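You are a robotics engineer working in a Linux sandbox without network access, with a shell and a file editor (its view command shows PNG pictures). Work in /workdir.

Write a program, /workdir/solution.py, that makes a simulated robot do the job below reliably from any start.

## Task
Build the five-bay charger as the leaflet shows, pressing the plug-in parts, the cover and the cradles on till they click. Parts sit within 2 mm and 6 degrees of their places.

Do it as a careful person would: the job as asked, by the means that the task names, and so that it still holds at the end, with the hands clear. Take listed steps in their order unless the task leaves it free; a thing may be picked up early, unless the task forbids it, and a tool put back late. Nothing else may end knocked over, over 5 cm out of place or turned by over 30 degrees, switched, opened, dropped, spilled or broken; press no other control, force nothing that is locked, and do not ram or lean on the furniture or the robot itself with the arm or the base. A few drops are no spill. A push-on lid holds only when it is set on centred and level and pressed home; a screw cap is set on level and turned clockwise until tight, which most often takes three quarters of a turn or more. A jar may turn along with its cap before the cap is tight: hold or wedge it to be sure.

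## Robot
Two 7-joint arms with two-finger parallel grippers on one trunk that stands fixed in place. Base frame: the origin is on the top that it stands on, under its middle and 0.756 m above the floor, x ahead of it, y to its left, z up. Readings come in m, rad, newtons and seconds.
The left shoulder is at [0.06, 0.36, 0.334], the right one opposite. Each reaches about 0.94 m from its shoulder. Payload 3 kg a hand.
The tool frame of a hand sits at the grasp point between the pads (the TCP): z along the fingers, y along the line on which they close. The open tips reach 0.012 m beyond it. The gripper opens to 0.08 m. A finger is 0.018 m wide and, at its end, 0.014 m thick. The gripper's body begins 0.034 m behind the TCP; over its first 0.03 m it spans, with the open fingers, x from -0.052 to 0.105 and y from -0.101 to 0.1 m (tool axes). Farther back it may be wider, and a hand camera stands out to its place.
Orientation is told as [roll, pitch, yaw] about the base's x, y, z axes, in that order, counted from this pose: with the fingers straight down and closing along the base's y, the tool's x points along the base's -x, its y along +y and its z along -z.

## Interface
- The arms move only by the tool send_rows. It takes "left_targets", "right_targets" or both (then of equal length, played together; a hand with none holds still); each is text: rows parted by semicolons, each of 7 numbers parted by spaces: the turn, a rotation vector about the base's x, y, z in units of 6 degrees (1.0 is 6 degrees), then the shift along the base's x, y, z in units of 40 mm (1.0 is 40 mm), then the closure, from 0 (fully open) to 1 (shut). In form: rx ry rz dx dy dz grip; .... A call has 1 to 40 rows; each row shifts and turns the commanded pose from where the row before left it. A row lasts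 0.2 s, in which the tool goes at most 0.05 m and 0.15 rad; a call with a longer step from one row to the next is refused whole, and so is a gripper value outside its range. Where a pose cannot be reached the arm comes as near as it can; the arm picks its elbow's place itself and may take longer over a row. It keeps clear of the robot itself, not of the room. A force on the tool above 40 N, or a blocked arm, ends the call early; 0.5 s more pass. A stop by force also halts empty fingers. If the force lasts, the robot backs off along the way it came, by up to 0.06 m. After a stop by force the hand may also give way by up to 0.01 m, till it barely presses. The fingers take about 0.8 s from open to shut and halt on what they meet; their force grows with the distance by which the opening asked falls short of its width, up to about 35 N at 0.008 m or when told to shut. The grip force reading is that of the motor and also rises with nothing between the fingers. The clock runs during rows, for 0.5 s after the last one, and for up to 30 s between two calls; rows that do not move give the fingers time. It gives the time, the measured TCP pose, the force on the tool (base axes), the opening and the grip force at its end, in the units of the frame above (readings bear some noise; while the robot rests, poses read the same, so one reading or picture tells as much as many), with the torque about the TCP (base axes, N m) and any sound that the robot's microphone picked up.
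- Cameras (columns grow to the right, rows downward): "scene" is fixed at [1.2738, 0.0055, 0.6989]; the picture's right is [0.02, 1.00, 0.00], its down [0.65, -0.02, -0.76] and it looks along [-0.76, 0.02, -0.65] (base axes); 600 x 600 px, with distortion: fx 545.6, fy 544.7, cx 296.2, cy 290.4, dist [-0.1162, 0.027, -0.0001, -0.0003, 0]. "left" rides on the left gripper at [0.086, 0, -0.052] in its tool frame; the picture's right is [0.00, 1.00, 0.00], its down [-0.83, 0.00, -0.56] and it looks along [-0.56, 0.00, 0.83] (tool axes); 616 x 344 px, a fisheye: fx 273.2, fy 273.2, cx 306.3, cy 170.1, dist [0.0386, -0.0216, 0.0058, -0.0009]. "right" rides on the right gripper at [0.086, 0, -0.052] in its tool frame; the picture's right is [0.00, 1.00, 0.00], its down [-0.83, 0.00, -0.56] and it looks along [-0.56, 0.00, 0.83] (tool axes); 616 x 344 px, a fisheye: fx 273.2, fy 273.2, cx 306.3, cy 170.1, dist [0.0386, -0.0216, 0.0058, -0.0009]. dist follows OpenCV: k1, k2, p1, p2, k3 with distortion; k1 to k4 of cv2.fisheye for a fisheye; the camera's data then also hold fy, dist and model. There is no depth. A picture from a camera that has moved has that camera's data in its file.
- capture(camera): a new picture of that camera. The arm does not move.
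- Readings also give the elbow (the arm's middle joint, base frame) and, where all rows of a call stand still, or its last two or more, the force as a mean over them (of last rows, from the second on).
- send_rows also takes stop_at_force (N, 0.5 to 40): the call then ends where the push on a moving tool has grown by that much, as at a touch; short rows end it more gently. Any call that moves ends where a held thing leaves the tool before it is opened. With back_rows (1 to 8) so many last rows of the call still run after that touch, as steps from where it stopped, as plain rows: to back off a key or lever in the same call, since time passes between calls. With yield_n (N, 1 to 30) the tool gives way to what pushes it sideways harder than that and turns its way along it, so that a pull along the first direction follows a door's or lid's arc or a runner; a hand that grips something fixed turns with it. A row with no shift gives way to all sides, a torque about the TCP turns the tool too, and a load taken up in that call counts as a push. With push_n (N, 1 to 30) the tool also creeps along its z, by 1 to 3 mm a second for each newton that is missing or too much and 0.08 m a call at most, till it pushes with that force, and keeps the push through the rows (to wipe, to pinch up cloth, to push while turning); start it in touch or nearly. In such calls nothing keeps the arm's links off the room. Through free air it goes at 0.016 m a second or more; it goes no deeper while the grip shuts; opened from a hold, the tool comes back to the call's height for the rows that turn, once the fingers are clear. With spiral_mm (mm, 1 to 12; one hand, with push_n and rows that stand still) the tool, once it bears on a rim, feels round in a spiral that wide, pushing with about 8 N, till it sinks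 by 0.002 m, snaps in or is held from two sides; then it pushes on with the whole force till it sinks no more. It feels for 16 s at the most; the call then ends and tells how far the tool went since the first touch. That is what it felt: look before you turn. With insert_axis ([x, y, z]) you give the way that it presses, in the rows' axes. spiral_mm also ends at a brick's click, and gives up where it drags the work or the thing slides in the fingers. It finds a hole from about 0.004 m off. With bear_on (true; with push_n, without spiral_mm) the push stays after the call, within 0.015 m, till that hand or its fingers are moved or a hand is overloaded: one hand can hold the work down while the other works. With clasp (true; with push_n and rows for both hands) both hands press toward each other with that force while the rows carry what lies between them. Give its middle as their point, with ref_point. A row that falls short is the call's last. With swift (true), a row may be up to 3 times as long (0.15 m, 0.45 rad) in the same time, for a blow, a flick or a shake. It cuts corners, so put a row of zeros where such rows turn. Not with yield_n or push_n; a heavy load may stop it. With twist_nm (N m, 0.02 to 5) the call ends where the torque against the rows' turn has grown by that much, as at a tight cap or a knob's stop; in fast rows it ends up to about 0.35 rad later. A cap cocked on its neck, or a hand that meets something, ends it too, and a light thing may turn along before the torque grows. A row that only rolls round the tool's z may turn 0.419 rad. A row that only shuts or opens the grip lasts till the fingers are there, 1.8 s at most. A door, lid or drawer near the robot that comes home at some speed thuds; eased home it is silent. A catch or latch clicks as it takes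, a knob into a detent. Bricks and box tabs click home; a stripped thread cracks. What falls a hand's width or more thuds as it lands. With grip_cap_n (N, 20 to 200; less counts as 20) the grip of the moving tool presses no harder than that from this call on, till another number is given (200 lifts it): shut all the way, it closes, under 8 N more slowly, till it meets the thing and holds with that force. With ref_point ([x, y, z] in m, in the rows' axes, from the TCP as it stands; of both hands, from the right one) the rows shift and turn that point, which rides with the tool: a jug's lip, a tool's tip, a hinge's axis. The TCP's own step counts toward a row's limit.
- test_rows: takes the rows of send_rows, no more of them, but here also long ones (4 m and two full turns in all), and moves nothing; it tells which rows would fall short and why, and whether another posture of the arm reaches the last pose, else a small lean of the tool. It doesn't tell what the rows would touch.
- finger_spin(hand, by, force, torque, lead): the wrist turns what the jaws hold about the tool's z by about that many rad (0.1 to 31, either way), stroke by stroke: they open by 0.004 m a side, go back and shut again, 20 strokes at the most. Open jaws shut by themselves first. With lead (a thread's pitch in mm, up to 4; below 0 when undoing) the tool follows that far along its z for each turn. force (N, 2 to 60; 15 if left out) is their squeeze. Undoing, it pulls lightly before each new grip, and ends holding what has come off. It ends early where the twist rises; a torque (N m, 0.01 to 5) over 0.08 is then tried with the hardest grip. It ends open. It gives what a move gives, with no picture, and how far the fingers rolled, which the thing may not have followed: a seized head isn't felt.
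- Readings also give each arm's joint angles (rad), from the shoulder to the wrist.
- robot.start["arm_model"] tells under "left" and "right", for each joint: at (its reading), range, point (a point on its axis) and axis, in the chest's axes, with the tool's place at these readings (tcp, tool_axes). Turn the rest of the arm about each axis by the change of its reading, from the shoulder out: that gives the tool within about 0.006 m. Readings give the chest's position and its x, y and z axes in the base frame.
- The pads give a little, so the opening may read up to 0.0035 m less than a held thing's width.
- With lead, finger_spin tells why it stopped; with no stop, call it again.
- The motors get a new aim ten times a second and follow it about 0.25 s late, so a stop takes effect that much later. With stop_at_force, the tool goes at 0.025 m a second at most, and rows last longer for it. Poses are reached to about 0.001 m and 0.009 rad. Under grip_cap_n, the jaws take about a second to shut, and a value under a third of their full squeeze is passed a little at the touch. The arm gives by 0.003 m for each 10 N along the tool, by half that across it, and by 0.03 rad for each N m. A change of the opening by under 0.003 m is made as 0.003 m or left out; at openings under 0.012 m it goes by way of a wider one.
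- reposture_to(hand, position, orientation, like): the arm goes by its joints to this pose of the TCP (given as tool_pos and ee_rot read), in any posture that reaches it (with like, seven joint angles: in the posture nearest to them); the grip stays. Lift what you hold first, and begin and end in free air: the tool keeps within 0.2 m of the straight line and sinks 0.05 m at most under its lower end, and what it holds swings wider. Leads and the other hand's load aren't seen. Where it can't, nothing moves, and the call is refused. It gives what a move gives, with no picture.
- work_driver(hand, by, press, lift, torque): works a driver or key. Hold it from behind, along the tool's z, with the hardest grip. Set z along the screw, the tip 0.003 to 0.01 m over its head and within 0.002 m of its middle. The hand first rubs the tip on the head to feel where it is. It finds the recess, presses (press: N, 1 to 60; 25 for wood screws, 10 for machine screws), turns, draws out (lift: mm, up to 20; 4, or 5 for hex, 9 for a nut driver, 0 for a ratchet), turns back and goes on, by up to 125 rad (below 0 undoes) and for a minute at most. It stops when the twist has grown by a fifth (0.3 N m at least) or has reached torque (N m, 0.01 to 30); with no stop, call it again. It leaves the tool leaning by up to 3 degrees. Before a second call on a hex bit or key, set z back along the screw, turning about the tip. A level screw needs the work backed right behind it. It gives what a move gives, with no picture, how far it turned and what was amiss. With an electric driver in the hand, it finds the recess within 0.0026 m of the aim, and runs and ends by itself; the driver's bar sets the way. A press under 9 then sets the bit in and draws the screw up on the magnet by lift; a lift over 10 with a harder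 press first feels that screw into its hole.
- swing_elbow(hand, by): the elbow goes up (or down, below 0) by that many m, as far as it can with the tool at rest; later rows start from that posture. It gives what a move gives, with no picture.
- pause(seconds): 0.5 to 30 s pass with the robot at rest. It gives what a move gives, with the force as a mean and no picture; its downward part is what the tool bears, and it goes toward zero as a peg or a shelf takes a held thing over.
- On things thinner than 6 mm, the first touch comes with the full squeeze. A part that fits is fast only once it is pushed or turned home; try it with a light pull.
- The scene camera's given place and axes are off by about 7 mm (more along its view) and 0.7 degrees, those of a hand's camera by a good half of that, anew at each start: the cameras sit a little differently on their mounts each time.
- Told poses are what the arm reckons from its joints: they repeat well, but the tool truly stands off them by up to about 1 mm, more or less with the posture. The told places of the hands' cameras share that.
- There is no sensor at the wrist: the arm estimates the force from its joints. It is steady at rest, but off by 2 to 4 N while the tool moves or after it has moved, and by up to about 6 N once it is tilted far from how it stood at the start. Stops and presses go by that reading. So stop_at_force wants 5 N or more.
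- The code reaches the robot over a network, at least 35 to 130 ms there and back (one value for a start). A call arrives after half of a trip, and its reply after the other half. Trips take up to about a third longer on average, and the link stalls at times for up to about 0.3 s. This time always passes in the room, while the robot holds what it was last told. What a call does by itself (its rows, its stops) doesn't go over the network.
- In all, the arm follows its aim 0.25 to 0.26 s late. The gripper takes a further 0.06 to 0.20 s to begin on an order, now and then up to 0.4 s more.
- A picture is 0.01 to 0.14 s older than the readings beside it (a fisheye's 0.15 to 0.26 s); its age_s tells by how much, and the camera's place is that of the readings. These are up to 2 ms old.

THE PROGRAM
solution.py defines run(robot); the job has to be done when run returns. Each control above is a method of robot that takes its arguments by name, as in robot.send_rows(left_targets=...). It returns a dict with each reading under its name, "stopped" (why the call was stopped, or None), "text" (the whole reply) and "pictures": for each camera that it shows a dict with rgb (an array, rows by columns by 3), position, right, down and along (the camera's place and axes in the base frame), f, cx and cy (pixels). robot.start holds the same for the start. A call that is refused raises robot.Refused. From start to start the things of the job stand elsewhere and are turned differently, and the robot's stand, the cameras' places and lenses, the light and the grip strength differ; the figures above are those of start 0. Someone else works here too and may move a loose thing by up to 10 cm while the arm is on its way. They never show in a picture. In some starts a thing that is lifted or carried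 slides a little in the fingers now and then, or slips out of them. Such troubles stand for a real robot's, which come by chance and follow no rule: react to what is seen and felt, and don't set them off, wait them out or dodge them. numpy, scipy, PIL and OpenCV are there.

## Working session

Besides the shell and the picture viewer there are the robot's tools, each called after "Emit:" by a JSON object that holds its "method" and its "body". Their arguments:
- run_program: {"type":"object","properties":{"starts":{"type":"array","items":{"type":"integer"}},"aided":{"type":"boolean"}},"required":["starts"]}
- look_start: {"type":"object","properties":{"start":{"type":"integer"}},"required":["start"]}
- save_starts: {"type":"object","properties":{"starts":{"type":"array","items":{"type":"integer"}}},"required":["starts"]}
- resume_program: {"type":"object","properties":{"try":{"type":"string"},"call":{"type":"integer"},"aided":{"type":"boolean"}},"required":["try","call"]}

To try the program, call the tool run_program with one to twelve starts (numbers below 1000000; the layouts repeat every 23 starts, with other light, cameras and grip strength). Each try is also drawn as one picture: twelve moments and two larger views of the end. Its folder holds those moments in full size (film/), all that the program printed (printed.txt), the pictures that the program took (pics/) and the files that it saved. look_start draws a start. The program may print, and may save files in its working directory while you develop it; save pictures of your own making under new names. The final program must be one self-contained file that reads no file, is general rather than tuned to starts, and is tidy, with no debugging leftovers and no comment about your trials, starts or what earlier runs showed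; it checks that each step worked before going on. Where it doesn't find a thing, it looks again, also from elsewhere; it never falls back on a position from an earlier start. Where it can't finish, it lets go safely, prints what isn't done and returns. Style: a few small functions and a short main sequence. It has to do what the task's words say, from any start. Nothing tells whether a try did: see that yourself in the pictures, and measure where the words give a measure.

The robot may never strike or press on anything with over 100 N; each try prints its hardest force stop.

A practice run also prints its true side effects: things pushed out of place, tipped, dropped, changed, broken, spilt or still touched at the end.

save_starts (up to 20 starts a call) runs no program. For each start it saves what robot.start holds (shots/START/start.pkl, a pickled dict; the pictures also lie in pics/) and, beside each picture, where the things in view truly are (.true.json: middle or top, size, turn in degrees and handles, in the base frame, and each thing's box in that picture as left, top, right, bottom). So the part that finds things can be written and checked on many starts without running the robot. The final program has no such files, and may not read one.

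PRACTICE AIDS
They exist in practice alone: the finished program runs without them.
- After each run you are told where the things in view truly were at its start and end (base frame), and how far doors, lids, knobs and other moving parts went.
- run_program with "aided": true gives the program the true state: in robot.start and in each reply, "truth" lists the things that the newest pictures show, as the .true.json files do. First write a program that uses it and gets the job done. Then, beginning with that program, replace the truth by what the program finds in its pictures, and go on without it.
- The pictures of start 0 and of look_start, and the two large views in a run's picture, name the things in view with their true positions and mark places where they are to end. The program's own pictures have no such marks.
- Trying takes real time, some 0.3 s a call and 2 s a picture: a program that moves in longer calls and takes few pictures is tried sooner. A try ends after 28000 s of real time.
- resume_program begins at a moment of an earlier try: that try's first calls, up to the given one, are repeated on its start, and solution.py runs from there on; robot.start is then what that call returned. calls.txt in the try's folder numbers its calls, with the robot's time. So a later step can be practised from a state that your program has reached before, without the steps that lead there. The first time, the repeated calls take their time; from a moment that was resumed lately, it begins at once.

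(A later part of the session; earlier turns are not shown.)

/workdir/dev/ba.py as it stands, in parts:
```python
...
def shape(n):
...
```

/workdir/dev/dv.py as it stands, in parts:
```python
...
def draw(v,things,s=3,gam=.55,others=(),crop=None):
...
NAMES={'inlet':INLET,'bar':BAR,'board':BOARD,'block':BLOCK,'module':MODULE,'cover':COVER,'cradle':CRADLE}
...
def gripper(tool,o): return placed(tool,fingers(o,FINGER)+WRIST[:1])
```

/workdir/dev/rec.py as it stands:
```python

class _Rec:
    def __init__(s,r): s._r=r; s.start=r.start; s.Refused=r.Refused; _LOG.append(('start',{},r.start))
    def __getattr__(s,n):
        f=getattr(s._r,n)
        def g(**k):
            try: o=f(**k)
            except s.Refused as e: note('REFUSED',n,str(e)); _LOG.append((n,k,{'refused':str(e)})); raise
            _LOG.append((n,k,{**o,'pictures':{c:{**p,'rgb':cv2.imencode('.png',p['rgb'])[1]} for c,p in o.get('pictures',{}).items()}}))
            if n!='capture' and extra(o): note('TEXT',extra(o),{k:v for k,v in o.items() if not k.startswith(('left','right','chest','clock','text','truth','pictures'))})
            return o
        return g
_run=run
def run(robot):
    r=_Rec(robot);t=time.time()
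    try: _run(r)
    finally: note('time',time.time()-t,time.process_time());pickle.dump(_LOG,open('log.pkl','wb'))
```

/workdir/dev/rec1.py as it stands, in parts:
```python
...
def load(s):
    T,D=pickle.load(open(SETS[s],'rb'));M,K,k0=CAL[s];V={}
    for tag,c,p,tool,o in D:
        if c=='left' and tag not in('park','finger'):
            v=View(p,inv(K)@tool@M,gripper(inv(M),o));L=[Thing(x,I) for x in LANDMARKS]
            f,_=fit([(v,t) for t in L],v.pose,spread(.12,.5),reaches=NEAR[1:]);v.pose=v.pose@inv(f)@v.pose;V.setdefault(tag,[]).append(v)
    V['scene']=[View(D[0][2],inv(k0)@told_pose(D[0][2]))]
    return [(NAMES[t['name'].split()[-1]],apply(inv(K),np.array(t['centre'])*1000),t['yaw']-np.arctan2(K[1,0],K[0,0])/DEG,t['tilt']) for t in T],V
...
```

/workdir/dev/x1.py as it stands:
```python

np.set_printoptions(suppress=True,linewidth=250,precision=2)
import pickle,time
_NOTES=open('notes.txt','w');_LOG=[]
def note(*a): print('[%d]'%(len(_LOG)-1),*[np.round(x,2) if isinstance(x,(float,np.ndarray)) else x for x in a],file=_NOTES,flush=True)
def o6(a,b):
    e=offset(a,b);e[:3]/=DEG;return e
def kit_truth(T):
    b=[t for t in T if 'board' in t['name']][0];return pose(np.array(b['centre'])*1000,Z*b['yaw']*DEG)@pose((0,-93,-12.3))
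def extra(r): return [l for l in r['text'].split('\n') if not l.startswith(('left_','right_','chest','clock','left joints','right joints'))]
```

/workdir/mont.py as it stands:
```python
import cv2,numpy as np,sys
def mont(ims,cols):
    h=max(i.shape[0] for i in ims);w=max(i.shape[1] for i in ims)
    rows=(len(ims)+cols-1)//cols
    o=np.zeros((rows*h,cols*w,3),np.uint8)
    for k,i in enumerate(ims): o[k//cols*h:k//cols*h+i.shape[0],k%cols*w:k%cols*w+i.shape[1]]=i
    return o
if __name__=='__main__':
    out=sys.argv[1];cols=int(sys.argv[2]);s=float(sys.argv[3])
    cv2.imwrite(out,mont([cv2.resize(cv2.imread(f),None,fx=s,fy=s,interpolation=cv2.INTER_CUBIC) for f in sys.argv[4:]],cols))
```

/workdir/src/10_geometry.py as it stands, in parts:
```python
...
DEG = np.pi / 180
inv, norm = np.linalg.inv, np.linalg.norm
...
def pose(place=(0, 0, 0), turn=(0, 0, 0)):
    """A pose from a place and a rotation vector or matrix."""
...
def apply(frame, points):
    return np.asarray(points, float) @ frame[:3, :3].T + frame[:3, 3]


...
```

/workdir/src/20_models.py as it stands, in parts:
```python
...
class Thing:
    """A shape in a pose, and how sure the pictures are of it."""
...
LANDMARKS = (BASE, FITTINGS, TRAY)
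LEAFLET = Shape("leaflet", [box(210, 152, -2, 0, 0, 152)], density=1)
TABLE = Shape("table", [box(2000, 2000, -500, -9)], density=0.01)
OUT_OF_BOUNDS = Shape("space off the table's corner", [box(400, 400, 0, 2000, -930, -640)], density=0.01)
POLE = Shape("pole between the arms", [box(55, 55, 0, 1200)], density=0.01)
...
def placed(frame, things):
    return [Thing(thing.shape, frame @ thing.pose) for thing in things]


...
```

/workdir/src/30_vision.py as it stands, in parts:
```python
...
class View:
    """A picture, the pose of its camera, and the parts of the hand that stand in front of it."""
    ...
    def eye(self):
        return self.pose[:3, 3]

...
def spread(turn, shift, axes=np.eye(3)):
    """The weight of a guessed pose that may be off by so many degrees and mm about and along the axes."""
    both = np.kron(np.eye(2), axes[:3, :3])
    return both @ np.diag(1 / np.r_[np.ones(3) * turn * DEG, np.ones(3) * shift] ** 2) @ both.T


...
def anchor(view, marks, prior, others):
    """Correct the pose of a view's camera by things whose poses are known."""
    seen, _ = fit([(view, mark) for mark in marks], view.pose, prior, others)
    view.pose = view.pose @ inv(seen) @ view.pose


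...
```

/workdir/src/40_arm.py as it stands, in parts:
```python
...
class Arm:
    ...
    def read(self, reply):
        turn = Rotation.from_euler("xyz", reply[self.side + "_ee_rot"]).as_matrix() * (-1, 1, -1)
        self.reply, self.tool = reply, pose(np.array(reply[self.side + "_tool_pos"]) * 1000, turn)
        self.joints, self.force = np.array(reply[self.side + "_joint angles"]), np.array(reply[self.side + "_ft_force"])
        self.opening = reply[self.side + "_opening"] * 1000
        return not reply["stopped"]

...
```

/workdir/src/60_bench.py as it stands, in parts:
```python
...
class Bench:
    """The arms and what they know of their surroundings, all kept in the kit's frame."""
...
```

```bash
cd /workdir; cat > dev/n.sh <<'E'
# n.sh run from to : compact notes
sed 's/array(//g; s/np.float64(//g; s/)//g; s/  */ /g; s/\[ /[/g; s/ \]/]/g; s/\. / /g; s/\([ \[-]\)0\./\1./g' runs/$1*/notes.txt | awk -F'[][]' -v a=${2:-0} -v b=${3:-99999} '$2>=a && $2<=b' | grep -v survey | cut -c1-${4:-330}
E
bash dev/n.sh 011 31 290
```

```text
[67] inspect power inlet [-268.02 185.24 7.16] 16 ([-267.8, 185 , 7.3], .81
[67] plan 4.92 0 14.0 [0 0 -7.] tilt [0, 0] [120.9 0 5.] [0 0 1.]
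[70] last look [-.08 .25 .01 -.19 -.08 -.18] .81 .81
[72] gripped 14.0 12.9 41.2 [.03 -.21 .05 -.1 -.23 .16] [-.1 1 .7]
[77] load [.1 -.37 -.02 -.49 -.01 .03] .76 12.9
[77] line [.45 -.22 .19 -.83 .28 -12.5] host [-.01 -.02 .01 .02 -.19 -.06] (0.5687658727298965, 105
[79] load [.07 -.1 -.01 -.31 0 .17] .78 12.9
[79] line [.05 -.14 -.23 .55 .26 .2] host [-.01 -.02 .05 .11 -.21 -.06] (0.5110616199913806, 89
[81] load [.07 -.18 0 -.27 .01 .15] .81 12.9
[81] line [-.14 .11 .3 .22 .52 .21] host [-.01 -.02 .06 .08 -.21 -.09] (0.5086205018724926, 89
[83] load [.03 -.1 -0 -.19 -0 .13] .83 12.9
[83] line [.39 -.26 -.33 -.81 -.44 .34] host [-.01 -.03 .04 .1 -.33 -.09] (0.5550579155336771, 89
[85] load [.05 -.03 -.01 -.09 -0 .07] .83 12.7
[85] line [-.04 .01 .27 .01 .77 .43] host [-.01 -.02 .04 .08 -.2 -.09] (0.5331365822031073, 89
[87] TEXT ["stopped in row 25 (left hand: the force on the tool changed by as much as was asked; the commanded pose now lies on the row's line, as far along as the tool got"] {'stopped': "stopped in row 25 (left hand: the force on the tool changed by as much as was asked; the commanded pose now lies on the row's line, as far alo
[87] down [-.01 -.1 .3 .01 -.59 -.13] [1.3 -1.8 .6]
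[88] push [-.31 -.28 .24 1.01 -.39 -.83] [-.4 -1.4 10.3]
[97] SEATED power inlet [-.39 1.92 -.54 -.39 .31 .05] .73
[103] inspect ballast bar [-186.21 171.08 4.91] 16 ([-185.9, 170.9, 4.8], .72
[103] plan 6.09 0 16.0 [0 0 -12.] tilt [0, 0] [50 0 2.5] [0 0 1.]
[106] last look [.12 -.06 .07 -.35 -.13 .05] .73 .72
[108] gripped 16.0 15.0 40.7 [.32 .09 .31 -.47 -.07 -.38] [.4 1.9 -.3]
[113] load [.1 -.08 .27 .16 .02 -.07] .71 15.0
[113] line [.24 .18 .59 -.3 .16 -12.3] host [-0 -0 .15 -.27 .13 -.06] (0.8094135279639028, 55
[115] load [.11 -.07 .01 -.09 -0 .05] .7 15.0
[115] line [.08 -.1 -.23 -.44 -.12 .24] host [-0 -.03 .12 -.34 .09 .01] (0.8470556561128442, 48
[117] load [.11 -.01 -.01 -.02 -.01 .02] .68 15.0
[117] line [.2 -.12 -.21 -.19 -.18 .26] host [-0 -.04 .1 .04 .08 .05] (0.8439784792689661, 48
[118] down [-.15 -.13 .21 -.49 -.38 .74] [.3 .5 1.2]
[119] push [-.24 -.2 .1 .51 -.58 .44] [-.9 .5 10.2]
[128] SEATED ballast bar [.03 .06 .36 -.2 -.16 .5] .84
[134] inspect ballast bar [170.37 190.2 4.87] 16 ([170 , 189.9, 5.], .73
[134] plan 5.89 0 16.0 [0 0 -12.] tilt [0, 0] [-50 0 2.5] [0 0 1.]
[137] last look [-.02 .1 -.2 .2 -.15 -.11] .66 .73
[139] gripped 16.0 15.0 41.1 [.32 -.5 -.16 -.18 .05 .21] [1.3 .6 -.3]
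[144] load [.07 -.09 -.04 -.03 .02 -.21] .68 15.0
[144] line [.04 -.01 .03 .65 -.24 -11.95] host [-.01 -.05 .22 .08 -.33 .24] (0.8210979386821915, 61
[146] load [.08 .03 .01 -.03 .01 .04] .67 15.0
[146] line [-.03 -.01 .02 .32 -.8 .51] host [-.01 -.08 .26 0 -.31 .4] (0.7687231430102585, 64
[148] load [.07 -.02 .02 -.03 -.01 .02] .66 15.0
[148] line [.19 .04 .04 -1.1 .32 -.96] host [-.01 -.07 .28 0 -.23 .39] (0.78493902128489, 54
[150] load [.07 -.01 .01 -.02 -.01 .02] .68 15.0
[150] line [.15 .03 .11 .36 .43 .78] host [-.01 -.06 .4 .04 -.16 .29] (0.7545691469442367, 63
[152] load [.05 0 -.01 .01 -.01 -.] .68 15.0
[152] line [.26 .04 .04 -.16 -.37 -.37] host [-.01 -.08 .35 -.01 -.23 .36] (0.8080823818056135, 64
[153] down [-.17 -.2 -.04 -.08 .13 .37] [2.6 1.6 1.5]
[154] push [-.18 -.36 -.04 .22 .03 .37] [1.9 1.2 7.6]
[163] SEATED ballast bar [.12 .01 -.09 -.24 -.06 .49] .86
[169] inspect circuit board [-.02 92.96 12.04] 16 ([-.1, 93.2, 11.9], .71
[169] plan 4.67 0 14.6 [0 0 -11.] tilt [0, 0] [0 0 13.] [0 0 1.]
[172] last look [-.2 .08 -.04 -.03 -.12 .23] .58 .71
[174] gripped 14.6 13.7 41.1 [-.03 -.01 .43 .05 .35 .35] [1.4 1.3 -.6]
[177] load [-.05 .09 .34 -.17 -.08 -.15] .56 13.7
[177] line [-.18 .1 .46 .14 -.11 -12.64] host [-.04 -0 .09 .23 -.48 -.05] (0.612465324155164, 95
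[179] load [-.03 .36 -.03 -.01 -.02 .01] .48 13.7
[179] line [-.54 .06 -.02 -.05 -.68 .31] host [-.04 -.01 .12 .2 -.52 -.04] (0.6248667963672722, 120
[181] load [.02 -1.01 -0 -.01 -0 .03] .52 13.7
[181] line [1.41 .06 -.02 -.42 .33 -.72] host [-.04 -.01 .08 .13 -.43 -.03] (0.6292391662288832, 114
[183] load [-.04 .9 0 0 -0 -.01] .53 13.7
[183] line [-.93 -.2 -.03 .08 -.22 .48] host [-.06 -.01 .07 .1 -.3 -.] (0.6369025257291988, 120
[184] down [.64 .59 .03 .61 -.55 .72] [-.6 1.1 3.4]
[185] push [.43 .48 -.09 1.11 -.75 .62] [-1 3 9.6]
[194] SEATED circuit board [.28 .01 -.06 .18 -.5 .18] .62
[200] inspect controller module [365.59 75.63 -1.94] 16 ([365.9, 75.6, -2.], .6
[200] plan 11.84 0 22.0 [-3 0 -8.] tilt [0, 0] [199.13 180.5 7.] [0 1 .]
[203] last look [-.04 -.07 -.03 0 -.11 .12] .66 .6
[205] gripped 22.0 21.1 40.9 [.08 .12 .18 .18 .62 -.17] [.8 1.2 -.1]
[208] load [-.04 -.31 .05 .55 .02 -.04] .58 21.1
[218] inspect controller module [199.67 180.34 7.21] 16 ([199.9, 180.5, 7.1], .73
[218] plan 7.12 0 22.0 [3 0 -11.] tilt [50, 40] [-23 -11 21.6] [0 0 1.]
[223] last look [-.04 -.1 -.07 -.07 .01 -.09] .59 .73
[225] gripped 22.0 21.1 41.4 [.02 .23 -.06 .42 -.12 -.91] [0 .6 -.2]
[230] load [.07 1.04 -.03 -.04 .11 -.09] .46 21.1
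[230] line [1.25 -.1 .01 .44 .15 -12.51] host [.04 -.02 .12 .14 -.59 .21] (0.663419426395361, 196
[232] load [-.03 -.4 0 .17 -.04 -.03] .53 21.1
[232] line [-.33 -.02 -.22 -.46 -.51 .67] host [.08 .03 -0 -.1 -.49 .38] (0.5574281013713261, 72
[234] load [-.01 -.03 -0 .05 -0 -.08] .5 21.1
[234] line [-.15 .35 .1 .31 .38 -.51] host [.03 .02 .06 .19 -.12 .15] (0.7582584313425821, 79
[236] load [.06 .5 -.05 .17 .02 -.02] .62 21.1
[236] line [.51 -.3 .14 -.05 -.09 1.01] host [.06 -0 .01 -.01 -.41 .29] (0.6155821628329002, 71
[237] TEXT ["stopped in row 9 (left hand: the force on the tool changed by as much as was asked; the commanded pose now lies on the row's line, as far along as the tool got"] {'stopped': "stopped in row 9 (left hand: the force on the tool changed by as much as was asked; the commanded pose now lies on the row's line, as far alon
[237] down [-.58 -.11 -.14 .25 -.01 5.16] [-.1 .5 1.4]
[238] TEXT ['the left tool went since the first touch: [.0012, -.0002, -.002]', 'stopped in row 5 (left hand: it sank and bears again, or is held from two sides; the commanded pose is now the measured one'] {'stopped': 'stopped in row 5 (left hand: it sank and bears again, or is held from two sides; the commanded pose is now the
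[238] spiral [.61 .96 .31 2.15 -.21 3.06] [-.9 .3 1.2]
[239] TEXT ['heard: snap'] {'stopped': None, 'heard': 'snap'}
[239] push [.91 .88 .31 2.75 -1.11 -.34] [-7.1 3.5 28.]
[248] SEATED controller module [3.22 1.09 -.23 1.07 -3.08 .26] .47
[254] inspect contact block [155.22 -106.79 -3.06] 16 ([155 , -106.6, -3.], .72
[254] plan 12.8 0 14.0 [0 0 -9.] tilt [0, 0] [194.67 183.08 6.] [0 1 .]
[257] last look [-.09 -.04 .13 -0 -.05 .18] .62 .72
[259] gripped 14.0 13.0 40.6 [.28 .01 -.2 -.45 -.04 -.49] [1.5 1.6 -.2]
[264] load [-.05 .14 .04 .12 -.03 -.51] .69 13.0
[274] inspect contact block [200.09 179.92 7.41] 16 ([200.7, 180.3, 6.2], .77
[274] plan 8.27 0 14.0 [6 0 -14.] tilt [50, 40] [-92 6 21.6] [0 0 1.]
[279] last look [.06 -.09 .2 -.01 .18 .04] .6 .77
[281] gripped 14.0 12.7 40.9 [-.33 -.01 -.26 -.39 -.4 -.57] [1.1 -.3 .5]
[286] load [.02 .66 -.01 .1 -.1 -.17] .51 12.7
[286] line [.74 .17 -.07 1.12 .81 -12.11] host [.05 -.02 -.08 1.04 -.09 .29] (0.5950095842911198, 133
[288] load [0 0 0 0 0 .] .0 12.7
[288] line [-.03 .02 -.1 -.58 -.04 -.12] host [0 0 -0 0 -0 .] (0.0, 0
[290] load [0 0 0 0 0 .] .0 12.7
[290] line [-.03 -.07 -.17 -.62 -.12 -.22] host [0 0 -0 0 0 .] (0.0, 0
```

```bash
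cd /workdir && bash dev/n.sh 011 291 999 130 | grep -v -e '\] load' -e '\] line' -e 'last look' -e 'stopped in row' -e gripped -e inspect
```

```text
[296] down [-.32 -.18 .44 .34 -.49 1.6] [1.5 1.6 1.1]
[297] TEXT ['heard: snap'] {'stopped': None, 'heard': 'snap'}
[297] push [.07 .15 -.08 1.54 -.99 .2] [-4.5 6.5 28.1]
[306] SEATED contact block [.31 .72 .29 1.16 -.99 .59] .75
[312] plan 12.92 0 14.0 [0 0 -9.] tilt [0, 0] [194.67 183.08 6.] [0 1 .]
[330] plan 8.37 0 14.0 [3 0 -13.] tilt [50, 40] [92 6 21.6] [0 0 1.]
[347] down [-.44 -.23 -0 -.49 -.08 1.22] [.4 .4 4.4]
[348] TEXT ['heard: snap'] {'stopped': None, 'heard': 'snap'}
[348] push [-.79 -1.05 -.18 -.19 -.38 -.28] [-5.8 2.3 28.2]
[359] SEATED contact block [-1.06 .29 -.23 .89 -1.13 .19] .75
[365] plan 13.21 0 14.0 [0 0 -9.] tilt [0, 0] [194.67 183.08 6.] [0 1 .]
[385] plan 8.68 0 14.0 [3 0 -14.] tilt [50, 40] [46 6 21.6] [0 0 1.]
[400] down [-.57 -.24 .02 .83 .05 2.22] [.7 1.4 5.4]
[401] TEXT ['heard: snap'] {'stopped': None, 'heard': 'snap'}
[401] push [-.28 -.22 .04 1.43 -.15 .52] [-6.1 4.4 28.7]
[410] SEATED contact block [-.03 .23 -.43 1.23 -1.09 .87] .79
[416] TROUBLE there is no way to grip the contact block
[422] TROUBLE there is no way to grip the contact block
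[428] TROUBLE there is no way to grip the contact block
[434] TROUBLE there is no way to grip the contact block
[440] TROUBLE there is no way to grip the contact block
[446] TROUBLE there is no way to grip the contact block
[452] TROUBLE there is no way to grip the contact block
[458] TROUBLE there is no way to grip the contact block
[464] TROUBLE there is no way to grip the contact block
[470] TROUBLE there is no way to grip the contact block
[476] TROUBLE there is no way to grip the contact block
[482] TROUBLE there is no way to grip the contact block
[488] plan 5.09 0 64.0 [-6 0 -11.] tilt [1, 0] [0 0 20.] [0 0 1.]
[510] down [-.16 -.02 -.1 .59 .24 .16] [2.4 2.2 3.3]
[511] push [-.09 -.27 .13 .59 -.16 -.94] [-6.7 8.7 27.2]
[520] SEATED cover [-.05 -.08 .11 1.37 -.56 -.64] .58
[526] plan 4.32 0 48.0 [0 0 -8.] tilt [0, 0] [92 0 36.] [0 0 1.]
[539] down [-.15 -0 -.15 .36 .18 .52] [-.7 3 3.9]
[540] push [-.93 -.07 -.32 2.16 .28 -1.48] [-7.9 9.4 28.5]
[549] SEATED cradle [-.2 5.21 .07 1.74 -1.5 -2.09] .62
[555] plan 4.32 0 48.0 [0 0 -8.] tilt [0, 0] [46 0 36.] [0 0 1.]
[568] down [-.3 .12 -.14 .24 -.24 2.26] [2.3 1.7 1.]
[569] TEXT ['heard: snap'] {'stopped': None, 'heard': 'snap'}
[569] push [-.31 -.04 -.03 .24 -.34 .66] [-10.1 6.1 28.]
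[578] SEATED cradle [-.37 -.21 0 .38 -1.08 .78] .77
[584] plan 4.32 0 48.0 [0 0 -8.] tilt [0, 0] [0 0 36.] [0 0 1.]
[599] down [-.1 .23 -.02 .17 -.11 4.38] [0 2.3 .6]
[600] TEXT ['heard: snap'] {'stopped': None, 'heard': 'snap'}
[600] push [-.2 -0 -.19 1.17 -1.11 .68] [-7.5 5.7 26.4]
[609] SEATED cradle [.06 .34 .27 .46 -.6 .92] .78
[615] plan 4.46 0 48.0 [0 0 -8.] tilt [22, 0] [-46 0 36.] [0 0 1.]
[635] down [.11 -.11 -.03 .51 .48 5.4] [1.1 .3 1.8]
[636] TEXT ['the left tool went since the first touch: [-.0023, -.0004, -.0037]', 'heard: pop, pop'] {'stopped': None, 'the left t
[636] spiral [-.42 -.11 -1.35 -1.69 .28 1.5] [1.8 -2.1 9.2]
[637] TEXT ['heard: snap'] {'stopped': None, 'heard': 'snap'}
[637] push [-.53 .01 -.37 -.99 -.52 .5] [-4.6 2.4 26.5]
[646] SEATED cradle [2.87 -.84 .98 -.59 1.18 -.3] .6
[652] plan 4.32 0 48.0 [0 0 -8.] tilt [1, 0] [-92 0 36.] [0 0 1.]
[670] down [.08 -.2 -.16 -.2 -.42 5.67] [1.3 1 1.4]
[671] TEXT ['the left tool went since the first touch: [-.002, .001, -.0039]', 'heard: pop'] {'stopped': None, 'the left tool went
[671] spiral [-.19 -.05 -1.42 -2.1 .48 1.77] [-.9 1.7 9.]
[672] TEXT ['heard: snap'] {'stopped': None, 'heard': 'snap'}
[672] push [-.16 -.18 -.27 -1.1 -.22 .37] [-6 4.3 27.6]
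[681] SEATED cradle [-.31 -.01 -1.15 -1.06 2.34 .43] .83
[681] time 1281.15 201.48
```

View /workdir/runs/011_start6/film.png

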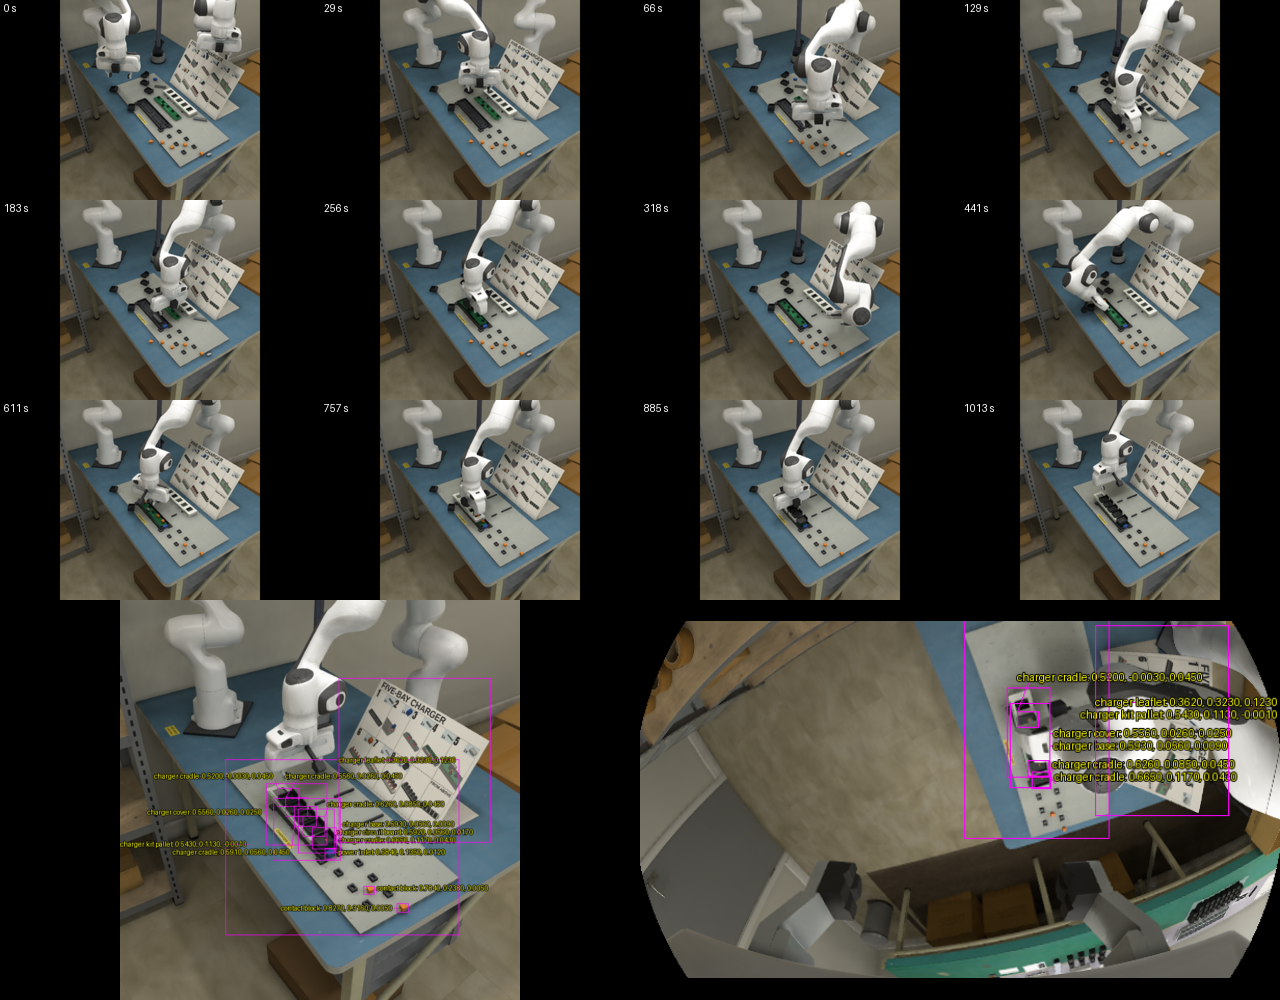

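```bash
cd /workdir
python3 - <<'E'
p='/workdir/dev/rec.py';s=open(p).read()
s=s.replace("_run=run\n","""_VIEWS={}
_snap=Bench.snap
def _snap2(b,arm):
    v=_snap(b,arm);f=lambda L:[(t.shape.name,t.pose) for t in L]
    _VIEWS[len(_LOG)-1]=dict(pose=v.pose,side=arm.side,mount=arm.mount,opening=arm.opening,kit=b.kit,tool=arm.tool,load=f(arm.load),loose=f(b.loose),built=f(b.built),room=f(b.room),marks=f(b.landmarks),workers=[a.side for a in b.workers]);return v
Bench.snap=_snap2
_run=run
""").replace("pickle.dump(_LOG,","pickle.dump((_LOG,_VIEWS),")
open(p,'w').write(s)
E
cat > dev/lg.py <<'E'
exec(open('/workdir/dev/dv.py').read())
I=np.eye(4);SH={x.name:x for x in (*LANDMARKS,*NAMES.values(),LEAFLET,TABLE,OUT_OF_BOUNDS,POLE)}
class Log:
    def __init__(s,run): s.dir=glob.glob(f'/workdir/runs/{run}'+('' if '_' in run else '*'))[0];s.L,s.V=pickle.load(open(s.dir+'/log.pkl','rb'))
    def pic(s,i): p=list(s.L[i][2]['pictures'].values())[0];return {**p,'rgb':cv2.imdecode(p['rgb'],1)}
    def th(s,i,*ks): return [Thing(SH[n],f) for k in ks for n,f in s.V[i][k]]
    def things(s,i): return s.th(i,'marks','built','loose')
    def held(s,i,v): return placed(v.pose@inv(s.V[i]['mount']),s.th(i,'load'))
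    def view(s,i,anch=True):
        d=s.V[i];v=View(s.pic(i),d['pose'],gripper(inv(d['mount']),d['opening']))
        if anch: T=s.things(i);anchor(v,T[:3],spread(.12,.5),T+s.held(i,v))
        return v
    def last(s,i,n=3): return [k for k in s.V if k<=i][-n:]
    def views(s,i,n=3): return [s.view(k) for k in s.last(i,n)]
    def truth(s,i,name=''):
        K=s.V[s.last(i,1)[0]]['kit']
        return [(t['name'].split()[-1],apply(inv(K),np.array(t['centre'])*1000).round(1),round(t['yaw']-np.arctan2(K[1,0],K[0,0])/DEG),t['tilt']) for t in s.L[i][2].get('truth',[]) if name in t['name']]
    def bench(s,i):
        class R: start=s.L[0][2];Refused=KeyError
        k=s.last(i,1)[0];b=Bench(R);d=s.V[k];b.kit=d['kit'];b.loose,b.built,b.room,b.landmarks=[s.th(k,x) for x in('loose','built','room','marks')]
        b.workers=[b.arms[x=='right'] for x in d['workers']]
        r=[l[2] for l in s.L[:i+1] if 'left_tool_pos' in l[2]][-1]
        for a in b.arms: a.read({**r,'stopped':None})
        return b
def sheet(ims,n=3,f='v/a.png'):
    ims=list(ims);ims+=[ims[0]*0]*(-len(ims)%n);cv2.imwrite('/workdir/'+f,np.vstack([np.hstack(ims[i:i+n]) for i in range(0,len(ims),n)]))
E
mkdir -p /tmp/rp && cd /tmp/rp && cp /workdir/runs/011_start6/log.pkl old.pkl && cat /workdir/src/*.py /workdir/dev/x1.py /workdir/dev/rec.py > s.py && cat >> s.py <<'E'
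OLD=pickle.load(open('old.pkl','rb'))
class R:
    start=OLD[0][2];Refused=KeyError;i=0
    def __getattr__(s,n):
        def g(**k):
            s.i+=1;m,_,o=OLD[s.i];assert m==n,(s.i,m,n);return {**o,'pictures':{c:{**p,'rgb':cv2.imdecode(p['rgb'],1)} for c,p in o['pictures'].items()}}
        return g
run(R())
E
time python3 s.py 2>&1 | tail -3; tail -1 notes.txt; cp log.pkl /workdir/runs/011_start6/log.pkl; cd /workdir; python3 - <<'E'
exec(open('dev/lg.py').read())
G=Log('011');ims=[]
for i in (288,G.last(488)[0],G.last(488)[1],G.last(488)[2],G.last(509,1)[0],G.last(566,1)[0]):
    v=G.view(i);ims.append(draw(v,G.things(i)+G.held(i,v),1.3,.7));print(i,v.eye)
sheet(ims,2)
E
bash dev/n.sh 011 488 510 150
```

```text
[681] time 213.9 231.42
288 [-91.3  -98.48  24.97]
484 [ 35.33  71.32 158.82]
486 [ 27.12 161.97 158.65]
488 [110.31 200.17 158.23]
508 [-0.01 74.74 98.8 ]
565 [-33.6   -0.4  117.92]
[488] inspect cover [.37 176.91 13.86] 16 ([45.3, 176.5, 14.], .5
[488] plan 5.09 0 64.0 [-6 0 -11.] tilt [1, 0] [0 0 20.] [0 0 1.]
[493] last look [.08 .23 1.02 .3 .19 -.3] .4 .5
[495] gripped 64.0 62.8 40.6 [.11 .14 .33 .23 -.24 -.06] [.7 2.5 -.2]
[500] load [.49 .03 -.29 -.12 .04 .19] .48 62.8
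[500] line [-.08 -.45 -.24 .3 -.35 -12.24] host [-.02 -.02 .05 .46 -.4 -.15] (0.6507486295838432, 98
[502] load [.12 .09 .09 -.11 -0 .16] .48 62.8
[502] line [-.03 -.16 .5 .52 -.14 .55] host [-.05 -.02 .08 .44 -.5 -.03] (0.5871113098895588, 88
[504] load [.01 .37 .02 .01 -.01 .06] .5 62.8
[504] line [-.39 -.11 -.11 -.77 -.57 -.48] host [-.04 -.03 -.01 .41 -.32 -.06] (0.6331929455451442, 90
[506] load [-.02 .04 -.02 .01 -.02 -.] .5 62.8
[506] line [-.13 .29 -.17 .4 .36 -.08] host [-.04 -.03 -.12 .35 -.19 -.02] (0.6557648209938509, 95
[508] load [.01 -.05 .01 -0 .01 -.01] .5 62.8
[508] line [.02 -.37 -.01 .45 -.28 .34] host [-.06 -.03 -.05 .4 -.28 .] (0.6045568232543727, 88
[510] down [-.16 -.02 -.1 .59 .24 .16] [2.4 2.2 3.3]
real	3m34.978s
user	3m44.893s
sys	0m6.764s
```

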